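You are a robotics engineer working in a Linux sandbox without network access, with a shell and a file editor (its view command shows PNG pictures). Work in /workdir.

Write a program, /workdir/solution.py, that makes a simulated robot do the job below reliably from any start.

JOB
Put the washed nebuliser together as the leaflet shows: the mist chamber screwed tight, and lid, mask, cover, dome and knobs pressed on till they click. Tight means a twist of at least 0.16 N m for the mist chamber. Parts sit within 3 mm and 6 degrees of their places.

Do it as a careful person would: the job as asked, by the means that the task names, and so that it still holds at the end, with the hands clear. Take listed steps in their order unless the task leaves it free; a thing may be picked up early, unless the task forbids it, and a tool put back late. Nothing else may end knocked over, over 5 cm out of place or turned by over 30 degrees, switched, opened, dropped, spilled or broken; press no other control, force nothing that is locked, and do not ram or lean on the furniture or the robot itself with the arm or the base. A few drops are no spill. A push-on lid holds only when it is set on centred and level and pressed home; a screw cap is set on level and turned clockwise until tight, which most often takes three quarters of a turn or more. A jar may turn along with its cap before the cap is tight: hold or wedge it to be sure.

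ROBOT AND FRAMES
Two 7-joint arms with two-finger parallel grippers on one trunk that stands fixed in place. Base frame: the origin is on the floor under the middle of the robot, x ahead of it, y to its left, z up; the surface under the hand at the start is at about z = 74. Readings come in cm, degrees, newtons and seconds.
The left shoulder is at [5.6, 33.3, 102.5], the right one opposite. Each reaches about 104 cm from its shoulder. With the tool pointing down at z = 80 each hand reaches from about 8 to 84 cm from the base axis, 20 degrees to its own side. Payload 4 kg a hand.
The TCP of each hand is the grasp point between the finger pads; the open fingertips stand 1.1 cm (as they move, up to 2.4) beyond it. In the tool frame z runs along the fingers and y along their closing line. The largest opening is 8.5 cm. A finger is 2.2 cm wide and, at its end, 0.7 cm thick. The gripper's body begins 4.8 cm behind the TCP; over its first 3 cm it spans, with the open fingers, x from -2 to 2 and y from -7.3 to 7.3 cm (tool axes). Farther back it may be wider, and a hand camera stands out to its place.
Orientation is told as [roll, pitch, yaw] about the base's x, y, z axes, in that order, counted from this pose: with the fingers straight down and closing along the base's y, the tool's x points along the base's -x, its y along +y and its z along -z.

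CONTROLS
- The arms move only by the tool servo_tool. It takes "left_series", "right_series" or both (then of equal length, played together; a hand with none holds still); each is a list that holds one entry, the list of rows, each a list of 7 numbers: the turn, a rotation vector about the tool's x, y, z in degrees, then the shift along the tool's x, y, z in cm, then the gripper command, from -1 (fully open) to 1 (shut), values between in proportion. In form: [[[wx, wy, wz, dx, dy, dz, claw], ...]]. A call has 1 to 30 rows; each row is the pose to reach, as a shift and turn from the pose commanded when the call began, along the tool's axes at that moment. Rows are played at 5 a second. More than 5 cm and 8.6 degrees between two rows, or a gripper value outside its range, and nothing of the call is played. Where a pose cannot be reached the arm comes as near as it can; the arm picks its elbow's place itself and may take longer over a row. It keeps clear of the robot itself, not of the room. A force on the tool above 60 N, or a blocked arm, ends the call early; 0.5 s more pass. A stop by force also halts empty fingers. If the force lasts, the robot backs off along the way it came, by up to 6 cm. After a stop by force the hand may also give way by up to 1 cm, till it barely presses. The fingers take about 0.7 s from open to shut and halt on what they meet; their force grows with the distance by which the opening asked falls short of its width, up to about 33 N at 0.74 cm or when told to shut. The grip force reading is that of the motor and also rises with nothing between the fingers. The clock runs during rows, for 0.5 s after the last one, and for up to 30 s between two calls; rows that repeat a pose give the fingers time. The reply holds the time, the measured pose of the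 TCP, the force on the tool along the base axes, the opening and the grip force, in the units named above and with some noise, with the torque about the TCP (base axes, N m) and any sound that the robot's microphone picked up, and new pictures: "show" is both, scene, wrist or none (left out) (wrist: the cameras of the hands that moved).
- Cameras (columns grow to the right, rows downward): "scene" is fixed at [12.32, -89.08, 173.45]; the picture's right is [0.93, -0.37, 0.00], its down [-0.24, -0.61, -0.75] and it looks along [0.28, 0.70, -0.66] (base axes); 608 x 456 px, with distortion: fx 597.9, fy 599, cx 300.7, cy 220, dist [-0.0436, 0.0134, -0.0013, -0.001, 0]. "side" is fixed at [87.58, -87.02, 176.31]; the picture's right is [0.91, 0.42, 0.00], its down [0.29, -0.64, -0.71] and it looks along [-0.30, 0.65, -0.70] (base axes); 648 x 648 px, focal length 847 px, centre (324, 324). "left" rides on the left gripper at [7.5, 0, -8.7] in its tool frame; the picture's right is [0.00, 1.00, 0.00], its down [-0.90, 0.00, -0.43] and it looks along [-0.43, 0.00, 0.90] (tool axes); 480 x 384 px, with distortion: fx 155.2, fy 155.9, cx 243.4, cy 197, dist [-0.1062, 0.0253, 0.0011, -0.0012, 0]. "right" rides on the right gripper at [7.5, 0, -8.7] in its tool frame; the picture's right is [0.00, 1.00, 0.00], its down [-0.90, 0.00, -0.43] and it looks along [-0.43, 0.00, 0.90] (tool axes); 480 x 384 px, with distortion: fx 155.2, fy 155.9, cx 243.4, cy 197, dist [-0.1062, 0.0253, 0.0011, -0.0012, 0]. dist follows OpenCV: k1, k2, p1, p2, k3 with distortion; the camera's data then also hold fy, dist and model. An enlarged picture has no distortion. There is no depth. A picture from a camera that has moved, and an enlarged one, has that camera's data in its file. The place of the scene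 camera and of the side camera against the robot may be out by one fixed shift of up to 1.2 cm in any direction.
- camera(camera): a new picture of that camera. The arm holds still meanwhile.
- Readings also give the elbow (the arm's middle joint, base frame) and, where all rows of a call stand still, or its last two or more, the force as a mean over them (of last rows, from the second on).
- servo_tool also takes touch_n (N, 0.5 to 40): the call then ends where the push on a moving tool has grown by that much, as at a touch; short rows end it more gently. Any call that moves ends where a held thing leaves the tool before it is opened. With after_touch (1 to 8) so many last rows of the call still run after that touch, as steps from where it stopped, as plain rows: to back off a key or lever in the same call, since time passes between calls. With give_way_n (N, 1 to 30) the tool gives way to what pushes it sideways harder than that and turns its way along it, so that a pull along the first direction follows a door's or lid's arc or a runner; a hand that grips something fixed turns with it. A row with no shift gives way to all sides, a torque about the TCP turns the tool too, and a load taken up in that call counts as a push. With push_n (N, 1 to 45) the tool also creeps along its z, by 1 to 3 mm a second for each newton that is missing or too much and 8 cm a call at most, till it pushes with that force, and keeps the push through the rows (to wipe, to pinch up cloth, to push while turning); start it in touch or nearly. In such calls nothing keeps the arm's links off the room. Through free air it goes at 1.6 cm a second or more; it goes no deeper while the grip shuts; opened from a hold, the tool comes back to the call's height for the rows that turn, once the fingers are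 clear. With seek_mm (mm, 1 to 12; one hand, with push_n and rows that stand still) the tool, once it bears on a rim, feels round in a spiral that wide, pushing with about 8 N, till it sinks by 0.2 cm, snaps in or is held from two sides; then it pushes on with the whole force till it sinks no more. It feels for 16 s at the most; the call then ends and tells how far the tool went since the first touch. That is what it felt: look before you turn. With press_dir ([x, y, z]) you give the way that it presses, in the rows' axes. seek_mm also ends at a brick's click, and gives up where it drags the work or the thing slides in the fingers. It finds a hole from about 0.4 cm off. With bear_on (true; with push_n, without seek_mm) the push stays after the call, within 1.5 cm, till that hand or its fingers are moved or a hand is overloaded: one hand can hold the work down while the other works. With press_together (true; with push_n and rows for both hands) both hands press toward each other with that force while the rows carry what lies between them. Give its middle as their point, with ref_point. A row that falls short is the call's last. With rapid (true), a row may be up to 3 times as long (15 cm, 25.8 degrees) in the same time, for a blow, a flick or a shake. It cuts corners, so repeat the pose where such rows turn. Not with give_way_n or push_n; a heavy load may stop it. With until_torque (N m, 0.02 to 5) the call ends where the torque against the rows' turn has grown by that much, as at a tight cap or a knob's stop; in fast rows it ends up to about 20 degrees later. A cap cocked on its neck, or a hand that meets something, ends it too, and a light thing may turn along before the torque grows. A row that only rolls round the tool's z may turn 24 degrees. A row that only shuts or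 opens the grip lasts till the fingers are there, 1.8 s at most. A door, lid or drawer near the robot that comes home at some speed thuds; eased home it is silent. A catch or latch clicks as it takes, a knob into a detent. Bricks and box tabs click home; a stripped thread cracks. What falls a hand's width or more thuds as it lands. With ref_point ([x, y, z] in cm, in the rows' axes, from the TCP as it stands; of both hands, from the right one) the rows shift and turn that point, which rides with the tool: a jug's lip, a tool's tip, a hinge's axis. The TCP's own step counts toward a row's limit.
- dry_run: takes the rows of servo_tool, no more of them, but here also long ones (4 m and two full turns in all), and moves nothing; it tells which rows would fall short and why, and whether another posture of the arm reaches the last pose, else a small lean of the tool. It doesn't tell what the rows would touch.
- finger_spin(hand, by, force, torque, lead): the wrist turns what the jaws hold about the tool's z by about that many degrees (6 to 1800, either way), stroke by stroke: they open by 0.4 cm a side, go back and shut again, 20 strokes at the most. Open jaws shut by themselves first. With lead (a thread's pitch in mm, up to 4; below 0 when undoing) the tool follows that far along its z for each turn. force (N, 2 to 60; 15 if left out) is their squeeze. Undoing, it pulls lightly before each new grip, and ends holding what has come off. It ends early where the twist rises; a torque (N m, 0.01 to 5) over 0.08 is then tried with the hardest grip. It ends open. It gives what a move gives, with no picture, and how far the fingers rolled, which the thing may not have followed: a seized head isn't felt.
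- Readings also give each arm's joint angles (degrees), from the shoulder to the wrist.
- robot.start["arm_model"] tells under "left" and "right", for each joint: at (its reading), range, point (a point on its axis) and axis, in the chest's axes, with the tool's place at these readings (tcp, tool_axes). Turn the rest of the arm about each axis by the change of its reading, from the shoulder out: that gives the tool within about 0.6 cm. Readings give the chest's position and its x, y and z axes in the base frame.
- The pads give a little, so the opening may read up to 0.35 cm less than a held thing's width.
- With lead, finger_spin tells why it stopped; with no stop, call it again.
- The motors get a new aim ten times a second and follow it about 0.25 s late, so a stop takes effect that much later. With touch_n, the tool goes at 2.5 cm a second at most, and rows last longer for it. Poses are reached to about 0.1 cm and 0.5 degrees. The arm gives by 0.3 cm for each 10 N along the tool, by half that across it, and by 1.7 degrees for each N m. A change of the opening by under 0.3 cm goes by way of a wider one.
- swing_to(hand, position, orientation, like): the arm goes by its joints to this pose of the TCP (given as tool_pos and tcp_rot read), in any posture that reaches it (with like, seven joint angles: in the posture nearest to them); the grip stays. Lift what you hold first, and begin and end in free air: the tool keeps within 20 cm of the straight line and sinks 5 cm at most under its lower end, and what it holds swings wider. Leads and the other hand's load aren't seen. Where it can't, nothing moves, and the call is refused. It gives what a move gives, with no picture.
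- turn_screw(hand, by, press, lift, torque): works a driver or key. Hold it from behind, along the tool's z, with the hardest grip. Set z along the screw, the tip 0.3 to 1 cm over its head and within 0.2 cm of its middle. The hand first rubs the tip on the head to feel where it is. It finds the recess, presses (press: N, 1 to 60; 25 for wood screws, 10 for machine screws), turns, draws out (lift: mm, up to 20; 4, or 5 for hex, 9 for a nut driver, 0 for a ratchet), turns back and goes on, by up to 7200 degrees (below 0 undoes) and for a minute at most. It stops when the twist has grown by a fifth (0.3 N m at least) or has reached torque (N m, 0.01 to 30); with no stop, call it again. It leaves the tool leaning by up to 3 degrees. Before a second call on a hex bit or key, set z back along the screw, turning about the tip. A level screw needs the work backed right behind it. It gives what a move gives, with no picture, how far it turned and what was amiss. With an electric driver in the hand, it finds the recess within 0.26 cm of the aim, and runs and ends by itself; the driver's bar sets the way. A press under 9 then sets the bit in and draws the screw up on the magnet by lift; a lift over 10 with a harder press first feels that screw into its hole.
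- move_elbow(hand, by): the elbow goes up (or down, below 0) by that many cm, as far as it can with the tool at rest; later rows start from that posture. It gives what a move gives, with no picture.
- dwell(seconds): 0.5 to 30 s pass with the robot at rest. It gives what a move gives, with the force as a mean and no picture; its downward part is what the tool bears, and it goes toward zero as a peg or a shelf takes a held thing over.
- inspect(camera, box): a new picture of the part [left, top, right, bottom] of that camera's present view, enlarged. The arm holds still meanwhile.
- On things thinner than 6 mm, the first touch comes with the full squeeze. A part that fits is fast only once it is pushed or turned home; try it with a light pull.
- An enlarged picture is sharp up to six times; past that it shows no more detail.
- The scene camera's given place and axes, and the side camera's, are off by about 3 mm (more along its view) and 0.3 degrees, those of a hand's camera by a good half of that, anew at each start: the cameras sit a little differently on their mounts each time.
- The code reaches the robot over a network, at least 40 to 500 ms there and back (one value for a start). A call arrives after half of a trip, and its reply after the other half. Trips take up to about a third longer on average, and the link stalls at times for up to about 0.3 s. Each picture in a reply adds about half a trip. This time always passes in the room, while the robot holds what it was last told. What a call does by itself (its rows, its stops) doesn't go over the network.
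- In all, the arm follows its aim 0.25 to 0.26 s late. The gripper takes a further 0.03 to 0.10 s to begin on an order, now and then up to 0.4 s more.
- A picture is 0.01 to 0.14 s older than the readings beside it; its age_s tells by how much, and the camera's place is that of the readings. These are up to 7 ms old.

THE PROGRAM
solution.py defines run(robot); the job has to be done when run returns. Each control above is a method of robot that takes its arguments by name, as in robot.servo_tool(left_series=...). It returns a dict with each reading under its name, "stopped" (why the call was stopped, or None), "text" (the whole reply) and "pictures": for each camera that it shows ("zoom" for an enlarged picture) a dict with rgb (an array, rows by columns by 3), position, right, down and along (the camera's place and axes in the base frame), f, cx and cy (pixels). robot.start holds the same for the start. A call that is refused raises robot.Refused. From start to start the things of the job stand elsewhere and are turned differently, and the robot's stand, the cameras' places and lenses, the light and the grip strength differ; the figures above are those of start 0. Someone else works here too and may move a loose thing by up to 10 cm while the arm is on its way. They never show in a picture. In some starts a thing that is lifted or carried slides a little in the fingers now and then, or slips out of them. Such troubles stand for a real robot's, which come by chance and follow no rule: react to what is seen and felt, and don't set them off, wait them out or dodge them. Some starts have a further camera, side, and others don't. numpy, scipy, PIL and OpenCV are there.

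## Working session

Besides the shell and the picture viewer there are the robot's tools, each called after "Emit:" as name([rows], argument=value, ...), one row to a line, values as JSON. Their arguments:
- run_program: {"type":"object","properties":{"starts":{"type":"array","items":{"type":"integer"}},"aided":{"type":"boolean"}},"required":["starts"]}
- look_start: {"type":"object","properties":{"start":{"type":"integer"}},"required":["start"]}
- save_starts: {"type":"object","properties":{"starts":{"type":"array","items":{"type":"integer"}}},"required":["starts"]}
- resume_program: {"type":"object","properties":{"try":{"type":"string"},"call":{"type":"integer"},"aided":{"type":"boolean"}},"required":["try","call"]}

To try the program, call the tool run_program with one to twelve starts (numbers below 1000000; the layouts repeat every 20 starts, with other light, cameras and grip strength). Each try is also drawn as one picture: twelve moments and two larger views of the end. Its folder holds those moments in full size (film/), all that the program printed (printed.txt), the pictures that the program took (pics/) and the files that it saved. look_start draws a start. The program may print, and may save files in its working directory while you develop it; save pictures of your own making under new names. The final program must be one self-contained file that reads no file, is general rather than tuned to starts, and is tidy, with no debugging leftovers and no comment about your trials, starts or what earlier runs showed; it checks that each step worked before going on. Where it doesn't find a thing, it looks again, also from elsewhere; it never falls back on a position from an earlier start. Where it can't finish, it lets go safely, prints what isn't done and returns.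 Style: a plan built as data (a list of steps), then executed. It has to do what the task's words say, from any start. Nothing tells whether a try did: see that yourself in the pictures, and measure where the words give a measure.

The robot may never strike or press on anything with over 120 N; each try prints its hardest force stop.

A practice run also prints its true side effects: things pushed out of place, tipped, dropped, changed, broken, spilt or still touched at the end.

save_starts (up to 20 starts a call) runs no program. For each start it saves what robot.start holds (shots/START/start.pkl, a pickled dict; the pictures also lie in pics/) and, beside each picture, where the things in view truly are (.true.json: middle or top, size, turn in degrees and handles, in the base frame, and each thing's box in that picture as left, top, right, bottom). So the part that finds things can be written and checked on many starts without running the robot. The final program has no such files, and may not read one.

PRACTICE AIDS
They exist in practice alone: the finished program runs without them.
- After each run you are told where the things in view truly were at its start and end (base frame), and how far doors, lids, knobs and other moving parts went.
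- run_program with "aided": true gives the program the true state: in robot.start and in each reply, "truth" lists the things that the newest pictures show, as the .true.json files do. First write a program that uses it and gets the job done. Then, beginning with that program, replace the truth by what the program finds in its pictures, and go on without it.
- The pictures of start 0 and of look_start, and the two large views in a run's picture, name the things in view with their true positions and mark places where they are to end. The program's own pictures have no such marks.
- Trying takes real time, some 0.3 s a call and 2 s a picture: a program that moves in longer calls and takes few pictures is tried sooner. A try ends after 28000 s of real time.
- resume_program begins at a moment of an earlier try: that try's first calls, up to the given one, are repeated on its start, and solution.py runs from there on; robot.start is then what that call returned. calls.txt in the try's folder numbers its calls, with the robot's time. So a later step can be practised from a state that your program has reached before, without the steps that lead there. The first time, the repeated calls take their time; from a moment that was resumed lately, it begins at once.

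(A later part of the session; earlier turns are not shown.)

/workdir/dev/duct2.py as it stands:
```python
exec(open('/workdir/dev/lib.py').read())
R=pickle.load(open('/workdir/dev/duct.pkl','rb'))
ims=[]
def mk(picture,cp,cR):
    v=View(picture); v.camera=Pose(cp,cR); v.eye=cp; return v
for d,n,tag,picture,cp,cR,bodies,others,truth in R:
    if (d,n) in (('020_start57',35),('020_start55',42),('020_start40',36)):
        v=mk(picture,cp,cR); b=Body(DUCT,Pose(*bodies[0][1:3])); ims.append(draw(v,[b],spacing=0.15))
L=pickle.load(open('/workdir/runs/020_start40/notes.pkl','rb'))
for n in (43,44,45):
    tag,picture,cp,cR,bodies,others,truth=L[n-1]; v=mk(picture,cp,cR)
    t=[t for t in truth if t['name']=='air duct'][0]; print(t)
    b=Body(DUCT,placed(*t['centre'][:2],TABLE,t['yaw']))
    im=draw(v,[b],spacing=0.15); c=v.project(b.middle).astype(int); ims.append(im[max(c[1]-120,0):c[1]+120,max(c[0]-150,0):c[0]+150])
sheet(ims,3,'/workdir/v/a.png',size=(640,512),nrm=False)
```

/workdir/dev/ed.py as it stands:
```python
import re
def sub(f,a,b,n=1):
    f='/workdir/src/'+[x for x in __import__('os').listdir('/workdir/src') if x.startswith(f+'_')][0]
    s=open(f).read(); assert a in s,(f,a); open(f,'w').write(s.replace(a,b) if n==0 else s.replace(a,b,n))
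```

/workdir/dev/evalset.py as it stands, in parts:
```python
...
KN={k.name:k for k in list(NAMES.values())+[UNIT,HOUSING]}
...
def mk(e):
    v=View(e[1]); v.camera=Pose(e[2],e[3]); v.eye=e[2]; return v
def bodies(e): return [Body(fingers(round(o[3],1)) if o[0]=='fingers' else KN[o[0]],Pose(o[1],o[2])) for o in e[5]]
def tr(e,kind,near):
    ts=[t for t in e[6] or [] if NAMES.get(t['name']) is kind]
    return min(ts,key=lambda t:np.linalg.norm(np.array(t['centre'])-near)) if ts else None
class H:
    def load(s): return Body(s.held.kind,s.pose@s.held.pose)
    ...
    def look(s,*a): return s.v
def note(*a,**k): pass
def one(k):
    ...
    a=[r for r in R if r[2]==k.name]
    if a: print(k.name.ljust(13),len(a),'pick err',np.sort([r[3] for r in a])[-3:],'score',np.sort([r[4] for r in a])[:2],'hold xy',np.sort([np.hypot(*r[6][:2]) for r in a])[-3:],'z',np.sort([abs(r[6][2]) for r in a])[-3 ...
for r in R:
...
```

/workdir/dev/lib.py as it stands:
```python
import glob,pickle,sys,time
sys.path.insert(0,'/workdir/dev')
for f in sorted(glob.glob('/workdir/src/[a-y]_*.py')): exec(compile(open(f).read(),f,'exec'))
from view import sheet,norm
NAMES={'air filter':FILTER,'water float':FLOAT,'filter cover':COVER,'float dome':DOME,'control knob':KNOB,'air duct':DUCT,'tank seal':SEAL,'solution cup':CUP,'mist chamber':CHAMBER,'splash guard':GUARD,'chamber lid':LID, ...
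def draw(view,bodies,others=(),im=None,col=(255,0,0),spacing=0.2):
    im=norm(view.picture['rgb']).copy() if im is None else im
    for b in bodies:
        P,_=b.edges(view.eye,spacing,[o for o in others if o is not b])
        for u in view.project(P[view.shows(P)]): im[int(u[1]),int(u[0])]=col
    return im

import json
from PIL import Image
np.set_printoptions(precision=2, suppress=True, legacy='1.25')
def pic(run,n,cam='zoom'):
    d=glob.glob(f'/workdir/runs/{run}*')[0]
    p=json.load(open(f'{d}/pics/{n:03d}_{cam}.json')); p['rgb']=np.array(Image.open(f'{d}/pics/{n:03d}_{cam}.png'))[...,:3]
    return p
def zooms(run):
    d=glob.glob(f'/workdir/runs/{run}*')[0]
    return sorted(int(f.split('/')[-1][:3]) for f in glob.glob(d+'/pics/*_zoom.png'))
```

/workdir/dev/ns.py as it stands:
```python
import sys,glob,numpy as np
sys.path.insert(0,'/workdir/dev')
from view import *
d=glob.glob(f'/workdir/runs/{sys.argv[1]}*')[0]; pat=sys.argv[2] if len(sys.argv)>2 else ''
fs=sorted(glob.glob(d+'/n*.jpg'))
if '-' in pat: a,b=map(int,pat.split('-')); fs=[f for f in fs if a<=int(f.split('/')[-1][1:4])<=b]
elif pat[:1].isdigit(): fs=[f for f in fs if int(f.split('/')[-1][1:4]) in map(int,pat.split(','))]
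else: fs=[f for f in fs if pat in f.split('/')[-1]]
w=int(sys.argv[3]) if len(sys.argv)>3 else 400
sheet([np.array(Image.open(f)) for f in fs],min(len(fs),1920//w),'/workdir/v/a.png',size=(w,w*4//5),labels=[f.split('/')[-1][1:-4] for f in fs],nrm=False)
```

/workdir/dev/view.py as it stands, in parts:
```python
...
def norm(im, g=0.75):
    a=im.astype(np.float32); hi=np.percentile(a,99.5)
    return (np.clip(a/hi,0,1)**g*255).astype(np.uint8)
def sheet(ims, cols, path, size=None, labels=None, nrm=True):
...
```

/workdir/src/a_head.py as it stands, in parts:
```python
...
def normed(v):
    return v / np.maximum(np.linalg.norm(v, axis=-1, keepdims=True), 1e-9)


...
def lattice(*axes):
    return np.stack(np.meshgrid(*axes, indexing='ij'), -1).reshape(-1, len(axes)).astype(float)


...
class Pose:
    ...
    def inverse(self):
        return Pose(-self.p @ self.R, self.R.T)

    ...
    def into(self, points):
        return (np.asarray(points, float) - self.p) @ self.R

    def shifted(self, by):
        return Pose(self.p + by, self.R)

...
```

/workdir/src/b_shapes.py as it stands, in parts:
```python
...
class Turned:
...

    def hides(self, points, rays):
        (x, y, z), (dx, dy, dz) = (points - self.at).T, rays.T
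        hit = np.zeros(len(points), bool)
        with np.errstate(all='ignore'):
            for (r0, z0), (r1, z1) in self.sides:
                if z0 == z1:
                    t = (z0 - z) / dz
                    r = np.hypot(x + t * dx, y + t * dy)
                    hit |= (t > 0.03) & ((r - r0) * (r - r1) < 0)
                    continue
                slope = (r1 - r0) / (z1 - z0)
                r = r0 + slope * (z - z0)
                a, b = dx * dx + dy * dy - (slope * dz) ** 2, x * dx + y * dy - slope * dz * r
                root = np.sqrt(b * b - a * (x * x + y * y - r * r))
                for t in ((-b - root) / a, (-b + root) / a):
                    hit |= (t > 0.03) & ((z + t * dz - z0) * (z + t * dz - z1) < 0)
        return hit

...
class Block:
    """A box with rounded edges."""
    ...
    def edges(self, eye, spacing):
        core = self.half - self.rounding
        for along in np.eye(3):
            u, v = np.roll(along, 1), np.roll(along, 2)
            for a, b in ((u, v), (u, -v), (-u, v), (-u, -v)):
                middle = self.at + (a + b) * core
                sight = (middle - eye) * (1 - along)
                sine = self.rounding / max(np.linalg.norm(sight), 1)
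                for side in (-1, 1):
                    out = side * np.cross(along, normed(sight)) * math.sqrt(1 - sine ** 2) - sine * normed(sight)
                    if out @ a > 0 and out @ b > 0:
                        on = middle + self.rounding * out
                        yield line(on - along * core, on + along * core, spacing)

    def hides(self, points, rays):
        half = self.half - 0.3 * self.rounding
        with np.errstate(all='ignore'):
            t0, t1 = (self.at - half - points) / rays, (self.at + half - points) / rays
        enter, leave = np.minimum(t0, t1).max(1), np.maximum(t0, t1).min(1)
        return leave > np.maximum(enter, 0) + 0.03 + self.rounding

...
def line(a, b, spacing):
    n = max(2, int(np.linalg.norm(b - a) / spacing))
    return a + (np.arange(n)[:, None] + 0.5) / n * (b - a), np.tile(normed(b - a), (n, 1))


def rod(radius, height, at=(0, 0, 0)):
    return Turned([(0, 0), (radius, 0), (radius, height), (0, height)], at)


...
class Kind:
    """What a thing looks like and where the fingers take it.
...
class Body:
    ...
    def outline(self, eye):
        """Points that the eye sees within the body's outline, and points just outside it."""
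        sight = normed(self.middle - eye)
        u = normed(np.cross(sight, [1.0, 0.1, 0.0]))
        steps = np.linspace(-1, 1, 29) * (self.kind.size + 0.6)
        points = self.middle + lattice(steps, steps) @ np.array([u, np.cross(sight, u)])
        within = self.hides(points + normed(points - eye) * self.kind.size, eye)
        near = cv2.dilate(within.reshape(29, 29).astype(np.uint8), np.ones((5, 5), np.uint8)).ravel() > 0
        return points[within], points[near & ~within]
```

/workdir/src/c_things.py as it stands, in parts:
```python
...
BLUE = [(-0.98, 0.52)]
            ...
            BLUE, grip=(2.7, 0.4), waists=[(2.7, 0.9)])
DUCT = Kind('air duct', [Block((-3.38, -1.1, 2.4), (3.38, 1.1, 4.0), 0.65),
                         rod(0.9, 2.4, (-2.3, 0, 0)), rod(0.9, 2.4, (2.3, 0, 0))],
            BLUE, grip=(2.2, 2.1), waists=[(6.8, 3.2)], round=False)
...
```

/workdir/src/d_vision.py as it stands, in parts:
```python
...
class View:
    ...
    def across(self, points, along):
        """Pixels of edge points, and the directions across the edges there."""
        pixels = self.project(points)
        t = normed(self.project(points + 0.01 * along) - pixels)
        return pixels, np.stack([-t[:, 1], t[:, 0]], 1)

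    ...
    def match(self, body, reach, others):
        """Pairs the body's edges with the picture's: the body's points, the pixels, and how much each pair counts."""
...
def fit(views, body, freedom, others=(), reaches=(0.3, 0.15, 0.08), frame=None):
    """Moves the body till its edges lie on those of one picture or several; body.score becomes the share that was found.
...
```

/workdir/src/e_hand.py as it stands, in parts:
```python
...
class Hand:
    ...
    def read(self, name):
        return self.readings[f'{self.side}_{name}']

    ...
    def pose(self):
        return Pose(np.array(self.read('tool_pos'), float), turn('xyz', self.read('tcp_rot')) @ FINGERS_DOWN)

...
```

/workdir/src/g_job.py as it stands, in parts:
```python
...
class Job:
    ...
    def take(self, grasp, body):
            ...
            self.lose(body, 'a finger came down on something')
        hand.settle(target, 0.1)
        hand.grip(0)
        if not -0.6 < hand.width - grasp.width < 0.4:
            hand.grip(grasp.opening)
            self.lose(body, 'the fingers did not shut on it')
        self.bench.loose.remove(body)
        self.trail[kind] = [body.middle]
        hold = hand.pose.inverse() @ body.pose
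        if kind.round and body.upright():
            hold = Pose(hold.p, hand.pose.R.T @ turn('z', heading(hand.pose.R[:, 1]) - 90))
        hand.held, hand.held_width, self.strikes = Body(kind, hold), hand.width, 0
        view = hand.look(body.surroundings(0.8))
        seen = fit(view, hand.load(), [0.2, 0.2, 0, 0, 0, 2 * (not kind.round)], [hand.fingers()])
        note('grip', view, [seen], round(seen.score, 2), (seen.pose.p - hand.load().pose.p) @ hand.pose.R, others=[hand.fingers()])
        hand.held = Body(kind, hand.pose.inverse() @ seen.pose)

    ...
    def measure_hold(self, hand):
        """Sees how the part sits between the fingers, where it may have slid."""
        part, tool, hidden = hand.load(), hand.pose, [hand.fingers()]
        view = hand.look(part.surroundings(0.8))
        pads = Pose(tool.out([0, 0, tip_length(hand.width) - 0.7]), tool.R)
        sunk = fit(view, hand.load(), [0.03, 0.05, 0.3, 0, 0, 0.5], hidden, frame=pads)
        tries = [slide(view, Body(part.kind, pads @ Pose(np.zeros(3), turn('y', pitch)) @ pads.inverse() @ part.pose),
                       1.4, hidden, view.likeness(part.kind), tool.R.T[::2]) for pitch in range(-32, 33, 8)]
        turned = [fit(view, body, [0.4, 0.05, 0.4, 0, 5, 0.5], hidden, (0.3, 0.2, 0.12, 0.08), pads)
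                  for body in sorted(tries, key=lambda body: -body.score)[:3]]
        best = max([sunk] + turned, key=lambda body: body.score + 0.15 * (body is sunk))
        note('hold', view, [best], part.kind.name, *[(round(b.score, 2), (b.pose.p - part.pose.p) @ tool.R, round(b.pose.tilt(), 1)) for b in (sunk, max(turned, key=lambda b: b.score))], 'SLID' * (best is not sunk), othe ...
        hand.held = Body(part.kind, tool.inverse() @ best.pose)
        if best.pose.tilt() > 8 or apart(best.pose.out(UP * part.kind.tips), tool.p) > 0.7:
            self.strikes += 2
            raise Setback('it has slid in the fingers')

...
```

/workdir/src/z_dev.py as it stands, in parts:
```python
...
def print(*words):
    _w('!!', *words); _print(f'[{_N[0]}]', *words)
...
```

```bash
cd /workdir && cp -r src old/src_ctx4 && python - <<'E'
exec(open('/workdir/dev/ed.py').read())
sub('b','''        core = self.half - self.rounding
        for along in np.eye(3):
            u, v = np.roll(along, 1), np.roll(along, 2)
            for a, b in ((u, v), (u, -v), (-u, v), (-u, -v)):
                middle = self.at + (a + b) * core
                sight = (middle - eye) * (1 - along)
                sine = self.rounding / max(np.linalg.norm(sight), 1)
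                for side in (-1, 1):
                    out = side * np.cross(along, normed(sight)) * math.sqrt(1 - sine ** 2) - sine * normed(sight)
                    if out @ a > 0 and out @ b > 0:
                        on = middle + self.rounding * out
                        yield line(on - along * core, on + along * core, spacing)
''','''        """The outline: straight along the edges, and in arcs round the corners."""
        core, sight = self.half - self.rounding, normed(self.at - eye)
        u = normed(np.cross(sight, [1.0, 0.1, 0.01]))
        angles = np.linspace(0, 2 * np.pi, int(2 * np.pi * self.rounding / spacing * 2) + 12, endpoint=False)[:, None]
        corners = self.at + lattice(*[[-1, 1]] * 3) * core - eye
        rim = []
        for out in np.cos(angles) * u + np.sin(angles) * np.cross(sight, u):
            i = np.argmax((corners @ out + self.rounding) / (corners @ sight))
            rim.append(eye + corners[i] + self.rounding * normed(out - (out @ normed(corners[i])) * normed(corners[i])))
        for a, b in zip(rim, rim[1:] + rim[:1]):
            yield line(a, b, spacing)
''')
E
time OMP_NUM_THREADS=1 python dev/evalset.py duct;  OMP_NUM_THREADS=1 python dev/duct2.py >/dev/null
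```

```text
air duct      30 pick err [0.22 0.23 0.29] score [0.61 0.71] hold xy [0.17 0.28 1.  ] z [0.18 0.22 0.89] tilt [ 3.49  4.89 24.21]
017_start12 52 air duct [0.29 0.71 0.6 ] [ 0.28 -0.03  0.02] 4.9 0 False
019_start3 61 air duct [0.06 0.85 0.31] [-0.9  -0.43  0.89] 24.2 0 True
real	0m26.053s
user	0m43.706s
sys	0m3.046s
```

View /workdir/v/a.png

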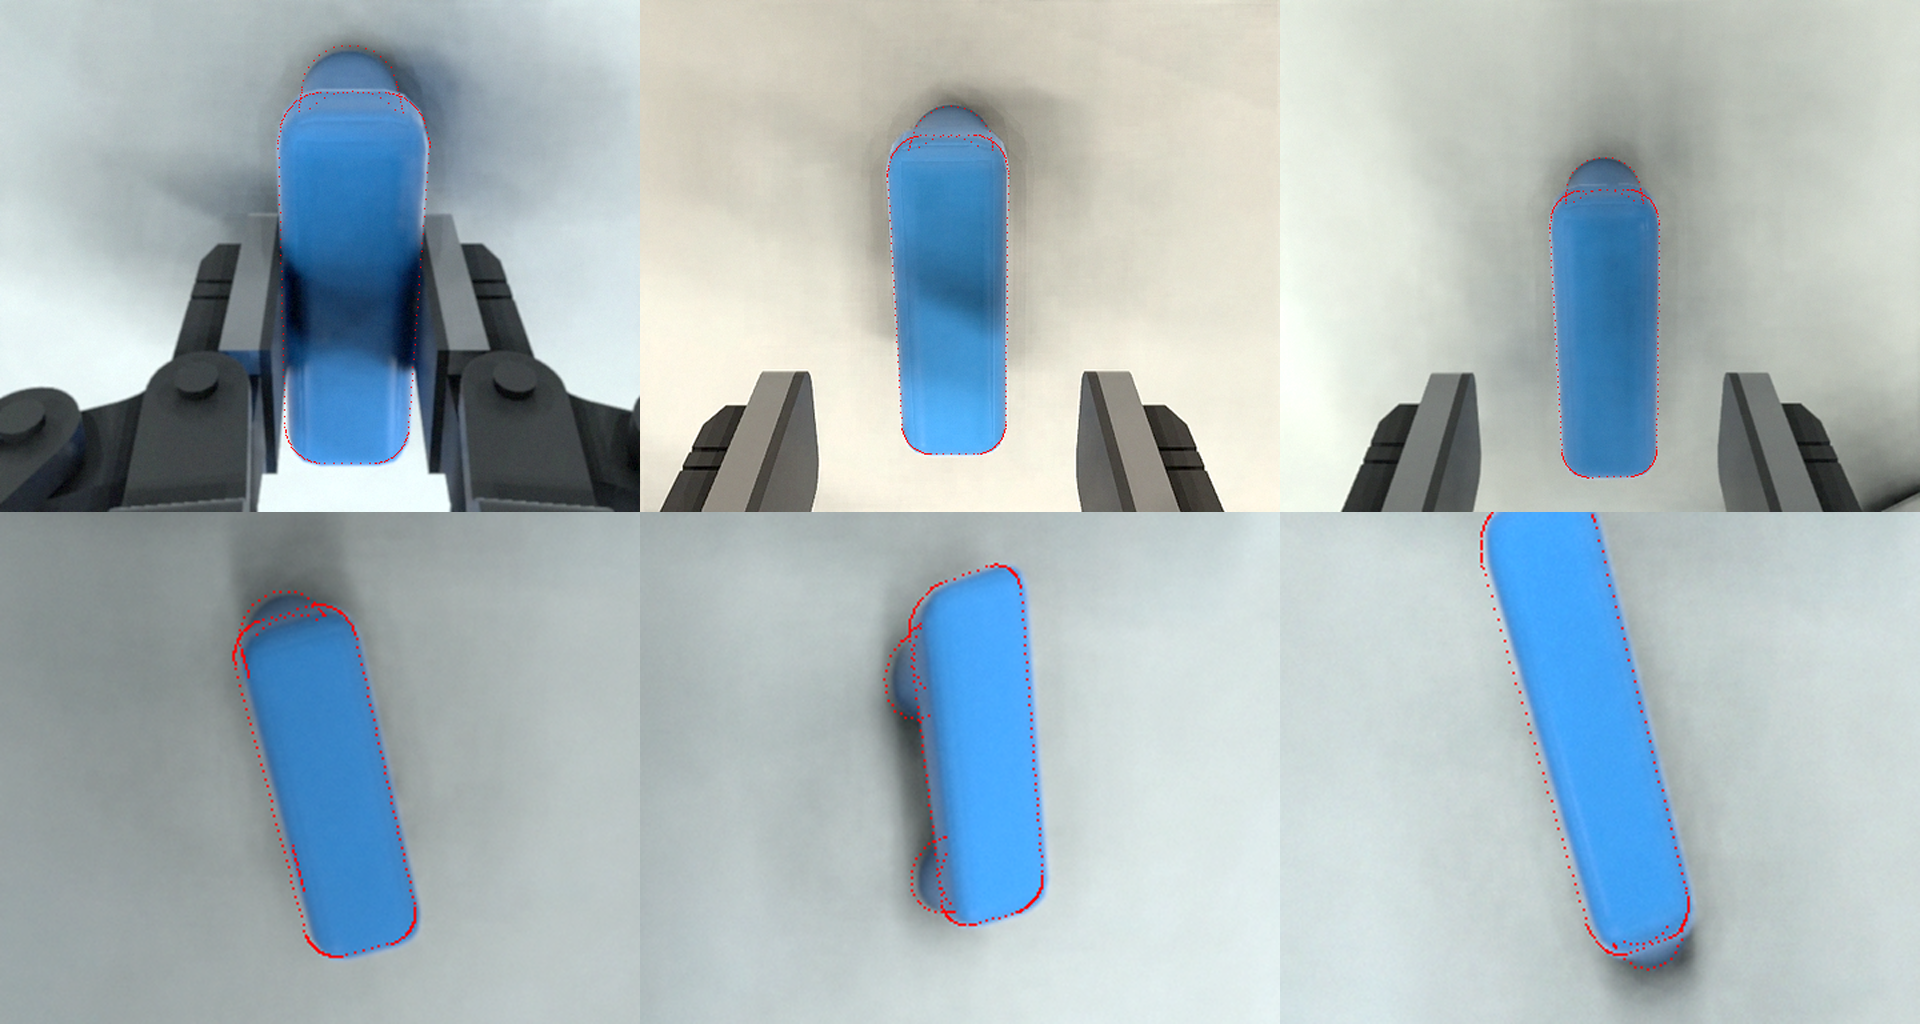

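```bash
cd /workdir && for r in 0.5 0.57; do sed -i -E "s/\(3.38, 1.1, 4.0\), 0\.[0-9]+\)/(3.38, 1.1, 4.0), $r)/" src/c_things.py; echo $r; OMP_NUM_THREADS=1 python dev/evalset.py duct; done; grep -n -A8 '^#\[59\]' runs/019_start3/log.txt | cut -c1-200; python dev/ns.py 019_start3 59-62 480
```

```text
0.5
air duct      30 pick err [0.26 0.28 0.29] score [0.51 0.53] hold xy [0.33 0.38 0.52] z [0.19 0.21 0.22] tilt [ 4.79  4.88 11.43]
017_start12 52 air duct [0.19 0.89 0.72] [ 0.21 -0.03 -0.08] 4.9 0 False
017_start14 57 air duct [0.21 0.58 0.74] [ 0.32 -0.02 -0.15] 3.5 0 False
018_start14 35 air duct [0.11 0.61 0.74] [ 0.32 -0.09 -0.13] 3.5 0 False
019_start1 55 air duct [0.05 0.58 0.71] [ 0.32  0.02 -0.14] 4.8 0 False
019_start3 61 air duct [0.12 0.53 0.31] [-0.01 -0.38 -0.03] 0.2 0 False
020_start40 37 air duct [0.05 0.6  0.66] [ 0.17 -0.07 -0.15] 4.7 0 False
020_start53 33 air duct [0.24 0.64 0.67] [ 0.23  0.12 -0.21] 4.0 1 False
020_start57 33 air duct [0.12 0.68 0.87] [0.51 0.04 0.1 ] 13.4 2 True
0.57
air duct      30 pick err [0.24 0.24 0.26] score [0.51 0.56] hold xy [0.22 0.28 1.17] z [0.13 0.14 1.02] tilt [ 4.27  4.89 15.82]
017_start12 52 air duct [0.15 0.76 0.7 ] [ 0.14 -0.03  0.05] 4.9 0 False
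019_start1 55 air duct [0.14 0.64 0.78] [ 0.28  0.01 -0.06] 4.0 0 False
019_start3 61 air duct [0.09 0.56 0.29] [-1.09 -0.44  1.02] 15.8 0 True
020_start40 37 air duct [0.04 0.78 0.83] [ 0.11 -0.07 -0.04] 4.3 0 False
020_start57 33 air duct [0.1  0.89 0.93] [0.07 0.01 0.  ] 0.1 2 True
271:#[59] pick air duct left 0.85 [0.07 0.01 0.  ] -0.5 1.1
272-571.0 l servo n=3  -> [37.62, 1.74, 81.37] [0.0, 0.0, 100.7] F[-1.2, 0.4, 0.8] w3.25 J[35, 37, -14, 105, 13, 40, 23]
273-573.2 l servo n=5 {'touch_n': 4} -> [37.57, 1.78, 78.78] [-0.1, 0.1, 100.7] F[-1.3, -0.2, -0.5] w3.25 J[36, 40, -13, 106, 14, 36, 22] stopped in row 5 (left hand): TOUCH
274-574.7 l servo n=3  -> [37.6, 1.76, 78.76] [-0.4, 0.2, 100.8] F[-2.6, 2.5, 4.1] w3.22 J[36, 40, -13, 106, 14, 36, 21]
275-576.0 l servo n=3  -> [37.61, 1.78, 78.76] [-0.4, 0.0, 100.6] F[-4.0, 2.5, 8.4] w3.22 J[36, 40, -13, 106, 15, 36, 22]
276-577.4 l servo n=3  -> [37.62, 1.76, 78.76] [-0.3, 0.4, 100.7] F[-4.7, 3.4, 10.6] w3.22 J[36, 40, -13, 106, 14, 36, 22]
277-578.8 l servo n=3  -> [37.65, 1.76, 78.76] [-0.4, 0.0, 100.6] F[-5.5, 4.3, 15.8] w3.22 J[36, 40, -13, 106, 15, 36, 22]
278-580.2 l servo n=2  -> [38.21, 1.85, 78.91] [-0.1, -0.1, 101.1] F[3.1, 6.0, 15.5] w2.19 J[35, 40, -13, 105, 14, 37, 22]
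279-#[60] grip 0.37 [-0.01 -0.2   0.  ]
```

View /workdir/v/a.png

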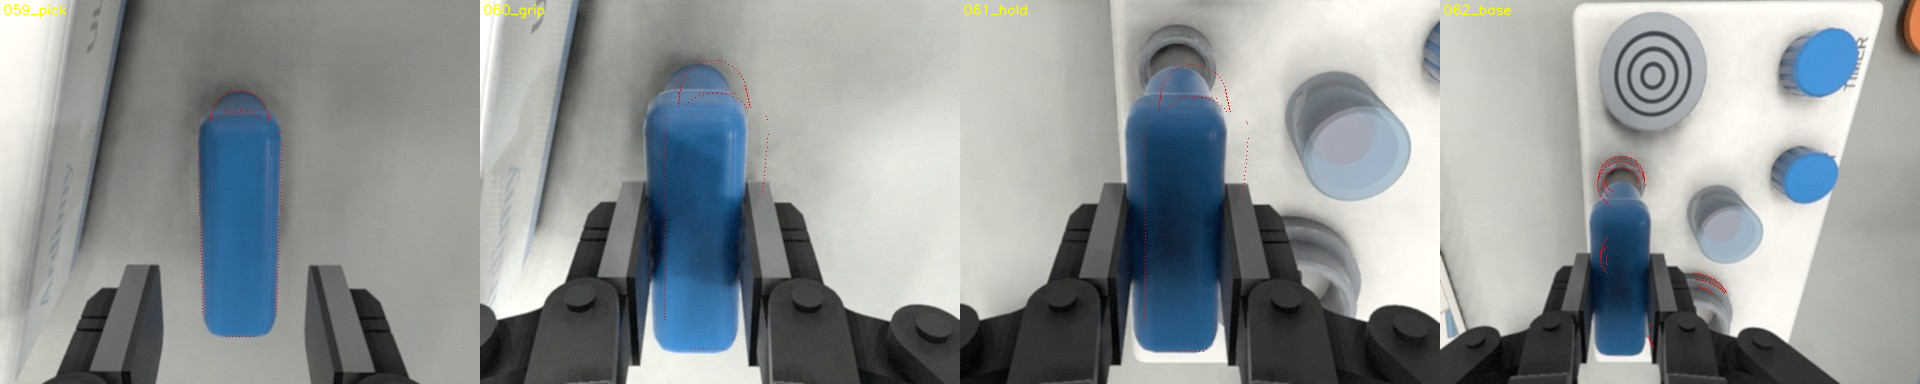

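```bash
cd /workdir && python - <<'E'
exec(open('/workdir/dev/ed.py').read())
sub('g','''        hold = hand.pose.inverse() @ body.pose
''','''        hold = hand.pose.inverse() @ body.pose.shifted(-hand.pose.into(target.p)[1] * hand.pose.R[:, 1])
''')
E
sed -i "s/'score',np.sort(\[r\[4\] for r in a\])\[:2\]/'score',np.sort([r[4] for r in a])[:6]/" dev/evalset.py
for r in 0.72 0.65; do sed -i -E "s/\(3.38, 1.1, 4.0\), 0\.[0-9]+\)/(3.38, 1.1, 4.0), $r)/" src/c_things.py; echo $r; OMP_NUM_THREADS=1 python dev/evalset.py duct; done; cat dev/surv.py dev/exam.py
```

```text
0.72
air duct      30 pick err [0.23 0.24 0.41] score [0.75 0.82 0.82 0.86 0.86 0.87] hold xy [0.19 0.26 0.37] z [0.21 0.22 0.22] tilt [4.27 4.58 4.62]
014_start2 33 air duct [0.23 0.88 0.77] [0.1  0.16 0.03] 4.3 0 False
017_start12 52 air duct [0.41 0.75 0.71] [ 0.08 -0.03  0.19] 2.2 0 False
019_start1 55 air duct [0.09 0.89 0.74] [ 0.26  0.01 -0.12] 4.6 0 False
019_start3 61 air duct [0.06 0.94 0.29] [ 0.09 -0.36  0.01] 0.2 0 False
020_start55 44 air duct [0.16 0.86 0.7 ] [-0.06  0.02  0.07] 5.6 1 False
0.65
air duct      30 pick err [0.22 0.23 0.29] score [0.61 0.71 0.72 0.73 0.75 0.77] hold xy [0.17 0.28 1.  ] z [0.18 0.22 0.89] tilt [ 3.49  4.89 24.21]
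017_start12 52 air duct [0.29 0.71 0.6 ] [ 0.28 -0.03  0.02] 4.9 0 False
019_start3 61 air duct [0.06 0.85 0.31] [-0.9  -0.43  0.89] 24.2 0 True
exec(open('/workdir/dev/plan.py').read().split("def one")[0])
cv2.setNumThreads(1)
def one(d):
    run=d.split('/')[-1]; n=int(run.split('start')[1])%20; Z=zooms(run+'/../'+run) if 0 else sorted(int(f.split('/')[-1][:3]) for f in glob.glob(d+'/pics/*_zoom.png'))
    def P(k):
        p=json.load(open(f'{d}/pics/{k:03d}_zoom.json')); p['rgb']=np.array(Image.open(f'{d}/pics/{k:03d}_zoom.png'))[...,:3]; return p
    t=time.time(); views=[View(P(k)) for k in Z[:10]]
    job=Job(Fake(n)); b=job.bench; b.unit=sight_unit(views); t1=time.time()-t
    U=L[n][0]; b.take_stock(views,job.doubt,LIKELY)
    row=f"{run} unit {b.unit.score:.2f} {apart(b.unit.pose.p,U['centre']):.1f} {wrap(heading(b.unit.pose.R[:,0])-U['yaw']):.0f} n={len(b.loose)} min {min(x.score for x in b.loose):.2f} {t1:.0f}+{time.time()-t-t1:.0f}s"
    for x in b.loose:
        e=min([apart(x.middle,t['centre']) for t in L[n] if NAMES.get(t['name']) is x.kind]+[99])
        if e>0.8: row+=f' {x.kind.name}:{e:.1f}@{x.score:.2f}'
    return row+''.join(' NO '+k.name for k in job.doubt if b.missing(k))
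with Pool(2) as p: print('\n'.join(p.map(one,sum([sorted(glob.glob(f'/workdir/runs/{a}*')) for a in sys.argv[1:]],[]),1)))
exec(open('/workdir/dev/lib.py').read())
from multiprocessing import Pool
import re
cv2.setNumThreads(1)
KN={k.name:k for k in list(NAMES.values())+[UNIT,HOUSING]}
C=[]
for a in sys.argv[1:]:
  for d in sorted(glob.glob(f'/workdir/runs/{a.split(":")[0]}*')):
    L=pickle.load(open(d+'/notes.pkl','rb')); log=open(d+'/log.txt').read().split('\n'); i=0
    while i<len(L):
        if L[i][0]=='examine':
            ln=[l for l in log if l.startswith(f'#[{i+1}] exam')][0]
            if ':' not in a or str(i+1) in a.split(':')[1].split(','):
                C.append((d[-11:]+f':{i+1}',KN[' '.join(ln.split()[2:4])],np.array(re.findall(r'\[([-\d. ]*)\]',ln)[1].split(),float),L[i:i+3]))
            i+=2
        i+=1
def one(i):
    tag,kind,near,N=C[i]; vs=[]
    for n in N: v=View(n[1]); v.camera=Pose(n[2],n[3]); v.eye=n[2]; vs.append(v)
    known=[Body(KN[o[0]],Pose(o[1],o[2])) for o in N[0][5]]
    ts=[t for n in N for t in n[6] or [] if NAMES.get(t['name']) is kind and apart(t['centre'],near)<7]
    t0=time.time(); b=locate(vs,kind,near,known); t0=time.time()-t0
    t=min(ts,key=lambda t:apart(t['centre'],near)) if ts else None
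    s=f"{tag} {kind.name.split()[1]} true {t and (t['centre'],t['tilt'])} "
    if b: s+=f"err {np.linalg.norm(b.middle-t['centre']) if t else 99:.1f} tilt {b.pose.tilt():.0f} score {b.score:.2f} col {np.mean([colouring(v,b,known) for v in vs]):.2f}"
    return s+f' {t0:.0f}s',draw(vs[0],[b] if b else [],known,spacing=.05)
with Pool(2) as p: out=p.map(one,range(len(C)),1)
for o in out: print(o[0])
sheet([o[1] for o in out],min(len(C),6),'/workdir/v/c.png',size=(320,256),labels=[c[0] for c in C],nrm=False)
```

```bash
cd /workdir && cat > dev/duct3.py <<'E'
exec(open('/workdir/dev/evalset.py').read().split('class H:')[0])
D=[]
for d,n,P,G,Hd in S:
    if P[4][0][0]!='air duct' or d in('017_start12','019_start3'): continue
    t=tr(P,DUCT,P[4][0][1])
    if not t: continue
    b=Body(DUCT,Pose(*P[4][0][1:3])); b.pose=b.pose.shifted(np.append(np.array(t['centre'][:2])-b.middle[:2],0))
    for e in (P,G): D.append((mk(e),b.pose,bodies(e)))
D=D[::3]+D[1::4]
def kind(x): return Kind('air duct',[Block((-x[0],-x[1],x[2]),(x[0],x[1],x[3]),x[4]),rod(x[5],2.4,(-2.3,0,0)),rod(x[5],2.4,(2.3,0,0))],BLUE,round=False)
def f(x):
    k=kind(x); return np.mean([fit(v,Body(k,p),[.2,.2,0,0,0,2],h).score for v,p,h in D])
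x=np.array([3.38,1.1,2.4,4.0,.65,.9]); best=f(x); print(best)
for step in (.06,.06,.03,.03):
  for i in (4,1,0,2,5):
    c=[x+s*step*(2 if i in(2,4) else 1)*np.eye(6)[i] for s in(-1,1)]
    with Pool(2) as p: r=p.map(f,c)
    if max(r)>best: best,x=max(r),c[int(np.argmax(r))]
  print(round(best,3),x)
E
time OMP_NUM_THREADS=1 python dev/duct3.py
```

```text
0.7567065992662984
0.864 [3.38 1.04 2.28 4.   0.53 0.9 ]
0.87 [3.38 1.04 2.16 4.   0.53 0.9 ]
0.87 [3.38 1.04 2.16 4.   0.53 0.9 ]
0.87 [3.38 1.04 2.16 4.   0.53 0.9 ]
real	1m14.773s
user	2m0.436s
sys	0m7.398s
```

```bash
cd /workdir && python - <<'E'
exec(open('/workdir/dev/ed.py').read())
sub('c','''Block((-3.38, -1.1, 2.4), (3.38, 1.1, 4.0), 0.65),
                         rod(0.9, 2.4, (-2.3, 0, 0)), rod(0.9, 2.4, (2.3, 0, 0))]''','''Block((-3.38, -1.05, 2.2), (3.38, 1.05, 4.0), 0.53),
                         rod(0.9, 2.4, (-2.3, 0, 0)), rod(0.9, 2.4, (2.3, 0, 0))]''')
E
OMP_NUM_THREADS=1 python dev/evalset.py duct; OMP_NUM_THREADS=1 python dev/surv.py 020 018; grep -h -E "^#\[[0-9]+\] examine air duct" runs/0{17,19,20}*/log.txt /dev/null -H | awk 'NR%3==1' | cut -c1-150
```

```text
air duct      30 pick err [0.23 0.23 0.3 ] score [0.62 0.63 0.64 0.71 0.71 0.76] hold xy [0.19 0.24 0.36] z [0.12 0.41 0.41] tilt [0.9  1.9  4.88]
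017_start12 52 air duct [0.23 0.92 0.57] [ 0.24 -0.02 -0.01] 4.9 0 False
019_start1 55 air duct [0.09 0.71 0.95] [ 0.09 -0.02  0.41] 0.5 0 False
019_start3 61 air duct [0.11 0.92 0.37] [-0.04 -0.35  0.02] 0.2 0 False
020_start40 37 air duct [0.06 0.89 0.85] [-0.05 -0.04  0.41] 0.1 0 False
020_start57 33 air duct [0.09 0.95 0.94] [0.01 0.01 0.05] 0.1 2 True
020_start40 unit 0.81 0.3 -0 n=13 min 0.56 3+24s
020_start53 unit 0.83 0.2 -1 n=13 min 0.43 3+18s
020_start55 unit 0.79 0.5 -0 n=13 min 0.60 2+25s
020_start56 unit 0.83 0.1 0 n=13 min 0.50 2+27s
020_start57 unit 0.79 0.3 0 n=13 min 0.32 2+23s
020_start59 unit 0.76 0.2 -0 n=13 min 0.56 2+27s
018_start12 unit 0.89 0.4 -0 n=13 min 0.46 3+23s
018_start14 unit 0.62 0.3 -1 n=13 min 0.43 3+26s
018_start18 unit 0.82 0.2 -0 n=13 min 0.48 3+21s
runs/017_start12/log.txt:#[42] examine air duct 0.68 0.87 [ 49.16 -12.83  83.  ] [ 49.3  -12.88  83.01] 14
runs/017_start12/log.txt:#[47] examine air duct 0.7 0.86 [ 49.05 -12.54  83.45] [ 49.03 -13.07  82.79] 5
runs/017_start12/log.txt:#[58] examine air duct 0.74 0.87 [ 44.86 -33.51  76.7 ] [ 44.8  -33.83  75.89] 1
runs/017_start18/log.txt:#[40] examine air duct 0.0 0.0 [40.92 19.97 83.  ] [42.2  22.02 78.24] 20
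runs/019_start2/log.txt:#[94] examine air duct 0.37 0.52 [56.55 -3.28 83.45] [55.45 -2.38 83.21] 4
runs/019_start2/log.txt:#[97] examine air duct 0.76 0.88 [69.39 10.45 76.7 ] [69.27 10.56 75.97] 1
runs/019_start3/log.txt:#[56] examine air duct 0.8 0.86 [37.5   2.07 76.7 ] [37.6   1.74 76.03] 1
runs/019_start4/log.txt:#[49] examine air duct 0.65 0.9 [ 38.06 -13.25  76.7 ] [ 38.42 -13.28  76.08] 1
runs/020_start40/log.txt:#[43] examine air duct 0.59 0.87 [ 54.   -13.61  76.7 ] [ 54.05 -14.04  75.84] 6
```

```bash
cd /workdir && cat > dev/duct4.py <<'E'
src=open('/workdir/dev/evalset.py').read().split('with Pool(2)')[0].replace("def note(*a,**k): pass","ims=[]\ndef note(tag,view,b,*a,others=()):\n    print(*a); ims.append(draw(view,b,others,spacing=.1))")
sys_argv=__import__('sys').argv; want=sys_argv[1:]; sys_argv[1:]=[]
exec(src)
for k,s in enumerate(S):
    if f'{s[0]}:{s[1]}' in want:
        print(one(k)); Hd=s[4]; kind=KN[Hd[4][0][0]]; t=tr(Hd,kind,Hd[4][0][1]); print(t, bodies(Hd)[0].pose.p,tr(s[3],kind,Hd[4][0][1]),bodies(s[3])[0].pose.p)
        ims.append(draw(mk(s[3]),[Body(kind,Pose(*s[3][4][0][1:3]))],bodies(s[3]),spacing=.1))
sheet(ims,4,'/workdir/v/a.png',size=(480,384),nrm=False)
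E
OMP_NUM_THREADS=1 python dev/duct4.py 019_start1:55 020_start40:37; OMP_NUM_THREADS=1 python dev/exam.py 017_start12:42,47,58 019_start2:97 019_start3:56 019_start4:49 020_start40:43
```

```text
air duct (0.76, array([ 0.01, -0.03,  0.01]), 0.5) (0.88, array([ 0.1 , -0.06,  0.31]), 6.8) 
('019_start1', 55, 'air duct', 0.08706659746962418, 0.7098562717437744, 0.9498236179351807, array([ 0.09, -0.02,  0.41]), 0.5391976834369463, 0, False)
{'name': 'air duct', 'centre': [48.9, -3.5, 86.7], 'size': [6.8, 2.2, 4.0], 'yaw': -89.0, 'tilt': 0, 'foot_top_z': [84.7, 88.7]} [48.95 -3.59 89.63] {'name': 'air duct', 'centre': [30.5, -38.3, 76.0], 'size': [6.8, 2.2, 4.0], 'yaw': 179.0, 'tilt': 0, 'foot_top_z': [74.0, 78.0]} [ 30.53 -38.33  78.51]
air duct (0.75, array([0.02, 0.02, 0.03]), 0.1) (0.88, array([-0.02,  0.05,  0.5 ]), 1.6) 
('020_start40', 37, 'air duct', 0.0627657645076628, 0.893187940120697, 0.8452030420303345, array([-0.05, -0.04,  0.41]), 0.10051824160340171, 0, False)
{'name': 'air duct', 'centre': [49.7, 6.9, 86.7], 'size': [6.8, 2.2, 4.0], 'yaw': 82.0, 'tilt': 0, 'foot_top_z': [84.7, 88.7]} [49.65  6.91 89.62] {'name': 'air duct', 'centre': [61.9, -32.8, 76.0], 'size': [6.8, 2.2, 4.0], 'yaw': 30.0, 'tilt': 0, 'foot_top_z': [74.0, 78.0]} [ 61.85 -32.82  78.48]
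017_start12:42 duct true ([49.0, -12.9, 83.0], 0) err 0.4 tilt 18 score 0.69 col 0.77 118s
017_start12:47 duct true ([49.0, -12.9, 83.0], 0) err 0.1 tilt 5 score 0.85 col 0.85 111s
017_start12:58 duct true ([44.7, -33.9, 76.0], 0) err 0.1 tilt 1 score 0.82 col 0.88 118s
/019_start2:97 duct true ([69.1, 10.5, 76.0], 0) err 0.2 tilt 1 score 0.81 col 0.88 100s
/019_start3:56 duct true ([37.6, 1.8, 76.0], 0) err 0.1 tilt 1 score 0.83 col 0.87 131s
/019_start4:49 duct true ([38.4, -13.3, 76.0], 0) err 0.1 tilt 1 score 0.80 col 0.90 107s
020_start40:43 duct true ([54.0, -13.9, 76.0], 0) err 0.2 tilt 2 score 0.77 col 0.88 148s
```

View /workdir/v/a.png

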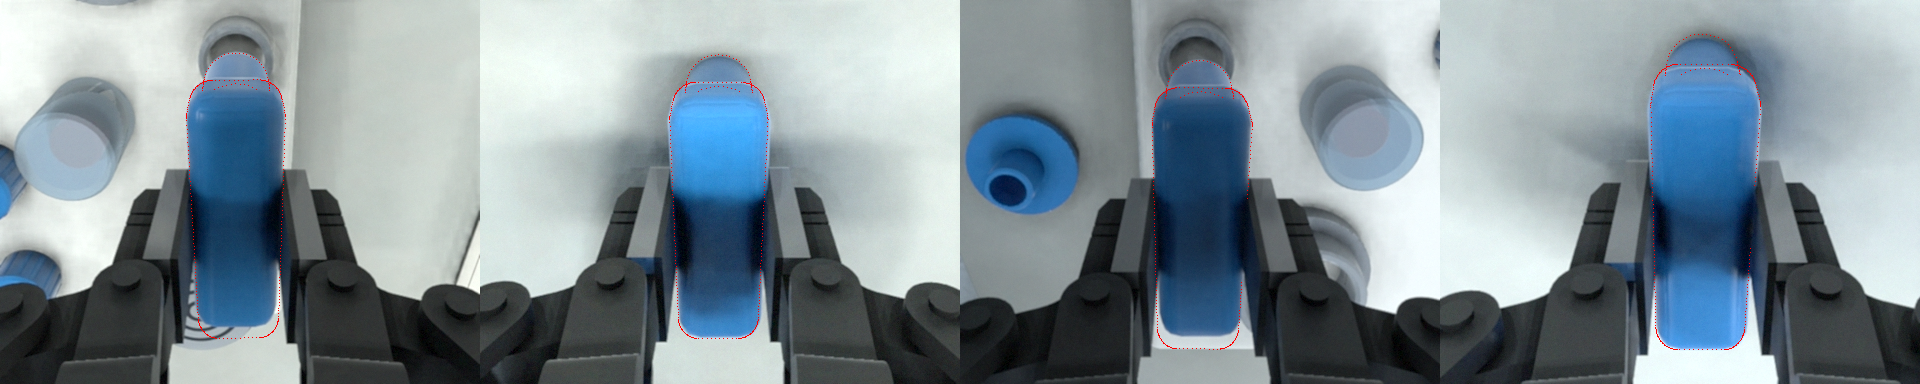

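```bash
cd /workdir && python - <<'E'
exec(open('/workdir/dev/ed.py').read())
s=open('/workdir/src/b_shapes.py').read()
a=s.index('        """The outline: straight along'); b=s.index('    def hides(self, points, rays):\n        half')
s=s[:a]+'''        """The outline, with more points round the corners than along the sides."""
        sight = normed(self.at - eye)
        outs = circle(sight, 12 + int(12 * self.rounding / spacing))
        corners = self.at - eye + lattice(*[[-1, 1]] * 3) * (self.half - self.rounding)
        corners = corners[((outs @ corners.T + self.rounding) / (corners @ sight)).argmax(1)]
        rim = eye + corners + self.rounding * normed(np.cross(corners, np.cross(outs, corners)))
        steps = np.roll(rim, -1, axis=0) - rim
        counts = np.maximum(np.linalg.norm(steps, axis=1) / spacing, 2).astype(int)
        i = np.repeat(np.arange(len(rim)), counts)
        shares = (np.cumsum(counts)[i] - np.arange(len(i)) - 0.5) / counts[i]
        yield rim[i] + shares[:, None] * steps[i], normed(steps[i])

'''+s[b:]
open('/workdir/src/b_shapes.py','w').write(s)
sub('b','''def rod(radius''','''def across(axis):
    """Two directions at right angles to an axis and to each other."""
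    u = normed(np.cross(axis, [1.0, 0.1, 0.01]))
    return np.array([u, np.cross(axis, u)])


def circle(axis, count):
    angles = np.linspace(0, 2 * np.pi, count, endpoint=False)
    return np.stack([np.cos(angles), np.sin(angles)], 1) @ across(axis)


def rod(radius''')
sub('b','''        sight = normed(self.middle - eye)
        u = normed(np.cross(sight, [1.0, 0.1, 0.0]))
        steps = np.linspace(-1, 1, 29) * (self.kind.size + 0.6)
        points = self.middle + lattice(steps, steps) @ np.array([u, np.cross(sight, u)])
''','''        steps = np.linspace(-1, 1, 29) * (self.kind.size + 0.6)
        points = self.middle + lattice(steps, steps) @ square_to(normed(self.middle - eye))
''')
sub('b','def across(axis)','def square_to(axis)'); sub('b','@ across(axis)','@ square_to(axis)')
sub('b','''        sight = normed(self.at - eye)
        outs =''','''        sight = normed(self.at - eye)
        outs =''')
sub('g','''        sunk = fit(view, hand.load(), [0.03, 0.05, 0.3, 0, 0, 0.5], hidden, frame=pads)
''','''        tries = [Body(part.kind, part.pose.shifted(depth * tool.R[:, 2])) for depth in (0, 0.4, 0.8)]
        tries = [fit(view, body, [0.03, 0.05, 0.3, 0, 0, 0.5], hidden, frame=pads) for body in tries]
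        sunk = max(tries, key=lambda body: body.score + 0.03 * (body is tries[0]))
''')
E
time OMP_NUM_THREADS=1 python dev/evalset.py; OMP_NUM_THREADS=1 python dev/exam.py 017_start12:47 020_start40:43
```

```text
air filter    27 pick err [0.1 0.1 0.1] score [0.82 0.83 0.84 0.85 0.85 0.86] hold xy [0.13 0.14 0.14] z [0.11 0.11 0.15] tilt [0.78 0.8  1.59]
water float   26 pick err [0.1  0.11 0.12] score [0.88 0.89 0.91 0.92 0.92 0.92] hold xy [0.11 0.12 0.14] z [0.12 0.15 0.18] tilt [0.7  0.78 1.  ]
filter cover  26 pick err [0.13 0.13 0.16] score [0.64 0.7  0.73 0.83 0.84 0.85] hold xy [0.12 0.12 0.13] z [0.11 0.14 0.16] tilt [0.5  0.57 0.58]
float dome    26 pick err [0.1  0.1  0.15] score [0.81 0.86 0.86 0.87 0.88 0.89] hold xy [0.12 0.12 0.12] z [0.11 0.11 0.12] tilt [0.63 0.7  0.78]
control knob  51 pick err [0.18 0.2  0.6 ] score [0.59 0.93 0.93 0.94 0.94 0.95] hold xy [0.18 0.19 0.52] z [0.19 0.31 1.  ] tilt [0.58 0.58 4.66]
air duct      30 pick err [0.2  0.23 0.3 ] score [0.64 0.64 0.65 0.69 0.76 0.79] hold xy [0.19 0.25 0.36] z [0.1  0.12 0.12] tilt [0.9  1.9  4.88]
tank seal     24 pick err [0.16 0.17 0.19] score [0.94 0.94 0.94 0.95 0.95 0.96] hold xy [0.21 0.23 0.28] z [0.1  0.11 0.12] tilt [0.86 0.86 0.86]
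solution cup  24 pick err [0.16 0.17 0.19] score [0.89 0.89 0.9  0.9  0.9  0.91] hold xy [0.17 0.19 0.2 ] z [0.08 0.08 0.17] tilt [0.51 0.57 0.58]
mist chamber  28 pick err [0.2  0.21 0.25] score [0.56 0.66 0.81 0.84 0.84 0.86] hold xy [0.2  0.2  0.21] z [0.07 0.09 0.12] tilt [0.5  0.64 5.88]
splash guard  23 pick err [0.16 0.17 0.18] score [0.9  0.96 0.97 0.97 0.98 0.98] hold xy [0.16 0.18 0.18] z [0.19 0.2  0.21] tilt [0.72 0.8  2.3 ]
chamber lid   23 pick err [0.17 0.18 0.23] score [0.9  0.91 0.91 0.91 0.93 0.93] hold xy [0.17 0.2  0.22] z [0.11 0.16 0.17] tilt [0.57 0.68 0.72]
face mask     23 pick err [0.17 0.17 0.23] score [0.64 0.66 0.7  0.71 0.71 0.71] hold xy [0.15 0.16 0.18] z [0.11 0.12 0.13] tilt [0.55 0.59 0.64]
017_start12 52 air duct [0.23 0.92 0.57] [ 0.24 -0.02 -0.02] 4.9 0 False
017_start14 275 mist chamber [0.09 0.66 0.63] [-0.18 -0.05  0.07] 14.8 15 True
017_start18 132 mist chamber [0.25 0.56 0.59] [0.11 0.07 0.12] 22.9 17 True
019_start1 50 control knob [0.1  0.96 0.96] [ 0.12  0.12 -0.15] 4.7 0 False
019_start2 87 control knob [0.6  0.59 0.5 ] [ 0.51 -0.04 -1.  ] 0.1 0 False
019_start3 61 air duct [0.11 0.93 0.38] [-0.04 -0.35  0.02] 0.2 0 False
020_start57 33 air duct [0.09 0.96 0.94] [0.01 0.01 0.05] 0.1 2 True
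017_start12:47 duct true ([49.0, -12.9, 83.0], 0) err 0.1 tilt 4 score 0.85 col 0.85 84s
020_start40:43 duct true ([54.0, -13.9, 76.0], 0) err 0.2 tilt 2 score 0.77 col 0.88 86s
real	3m45.251s
user	7m5.797s
sys	0m9.782s
```

```bash
cd /workdir && python - <<'E'
import re,glob,collections
D=collections.defaultdict(list)
for f in sorted(glob.glob('runs/0*/log.txt')):
    if f[5:8]<'017': continue
    for l in open(f):
        if re.match(r'#\[\d+\] hold',l):
            a=re.findall(r'\(([\d.]+), array',l); D[l.split()[3]].append((float(a['SLID' in l]),f[5:-8]+l.split()[0]))
for k,v in D.items(): print(k,len(v),sorted(v)[:3])
E
python dev/ns.py 019_start2 83-90 480
```

```text
filter 17 [(0.86, '020_start57#[3]'), (0.9, '019_start2#[16]'), (0.91, '020_start56#[4]')]
float 16 [(0.91, '020_start40#[8]'), (0.92, '017_start18#[11]'), (0.92, '019_start3#[15]')]
cover 16 [(0.81, '018_start18#[13]'), (0.82, '019_start1#[13]'), (0.84, '017_start14#[35]')]
dome 16 [(0.91, '019_start4#[32]'), (0.92, '018_start12#[18]'), (0.93, '019_start2#[64]')]
knob 32 [(0.55, '019_start2#[87]'), (0.78, '018_start12#[23]'), (0.78, '020_start40#[32]')]
duct 22 [(0.46, '019_start3#[61]'), (0.66, '017_start12#[52]'), (0.66, '019_start1#[55]')]
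seal 15 [(0.83, '017_start12#[68]'), (0.93, '018_start18#[38]'), (0.94, '017_start14#[62]')]
cup 15 [(0.88, '020_start40#[60]'), (0.88, '020_start56#[48]'), (0.9, '020_start57#[47]')]
chamber 19 [(0.67, '017_start18#[132]'), (0.69, '017_start14#[275]'), (0.77, '018_start14#[57]')]
guard 14 [(0.8, '019_start4#[113]'), (0.85, '020_start57#[57]'), (0.88, '018_start14#[64]')]
lid 14 [(0.93, '020_start59#[58]'), (0.94, '018_start18#[119]'), (0.94, '020_start53#[58]')]
mask 14 [(0.65, '020_start53#[63]'), (0.71, '019_start1#[112]'), (0.71, '020_start59#[63]')]
```

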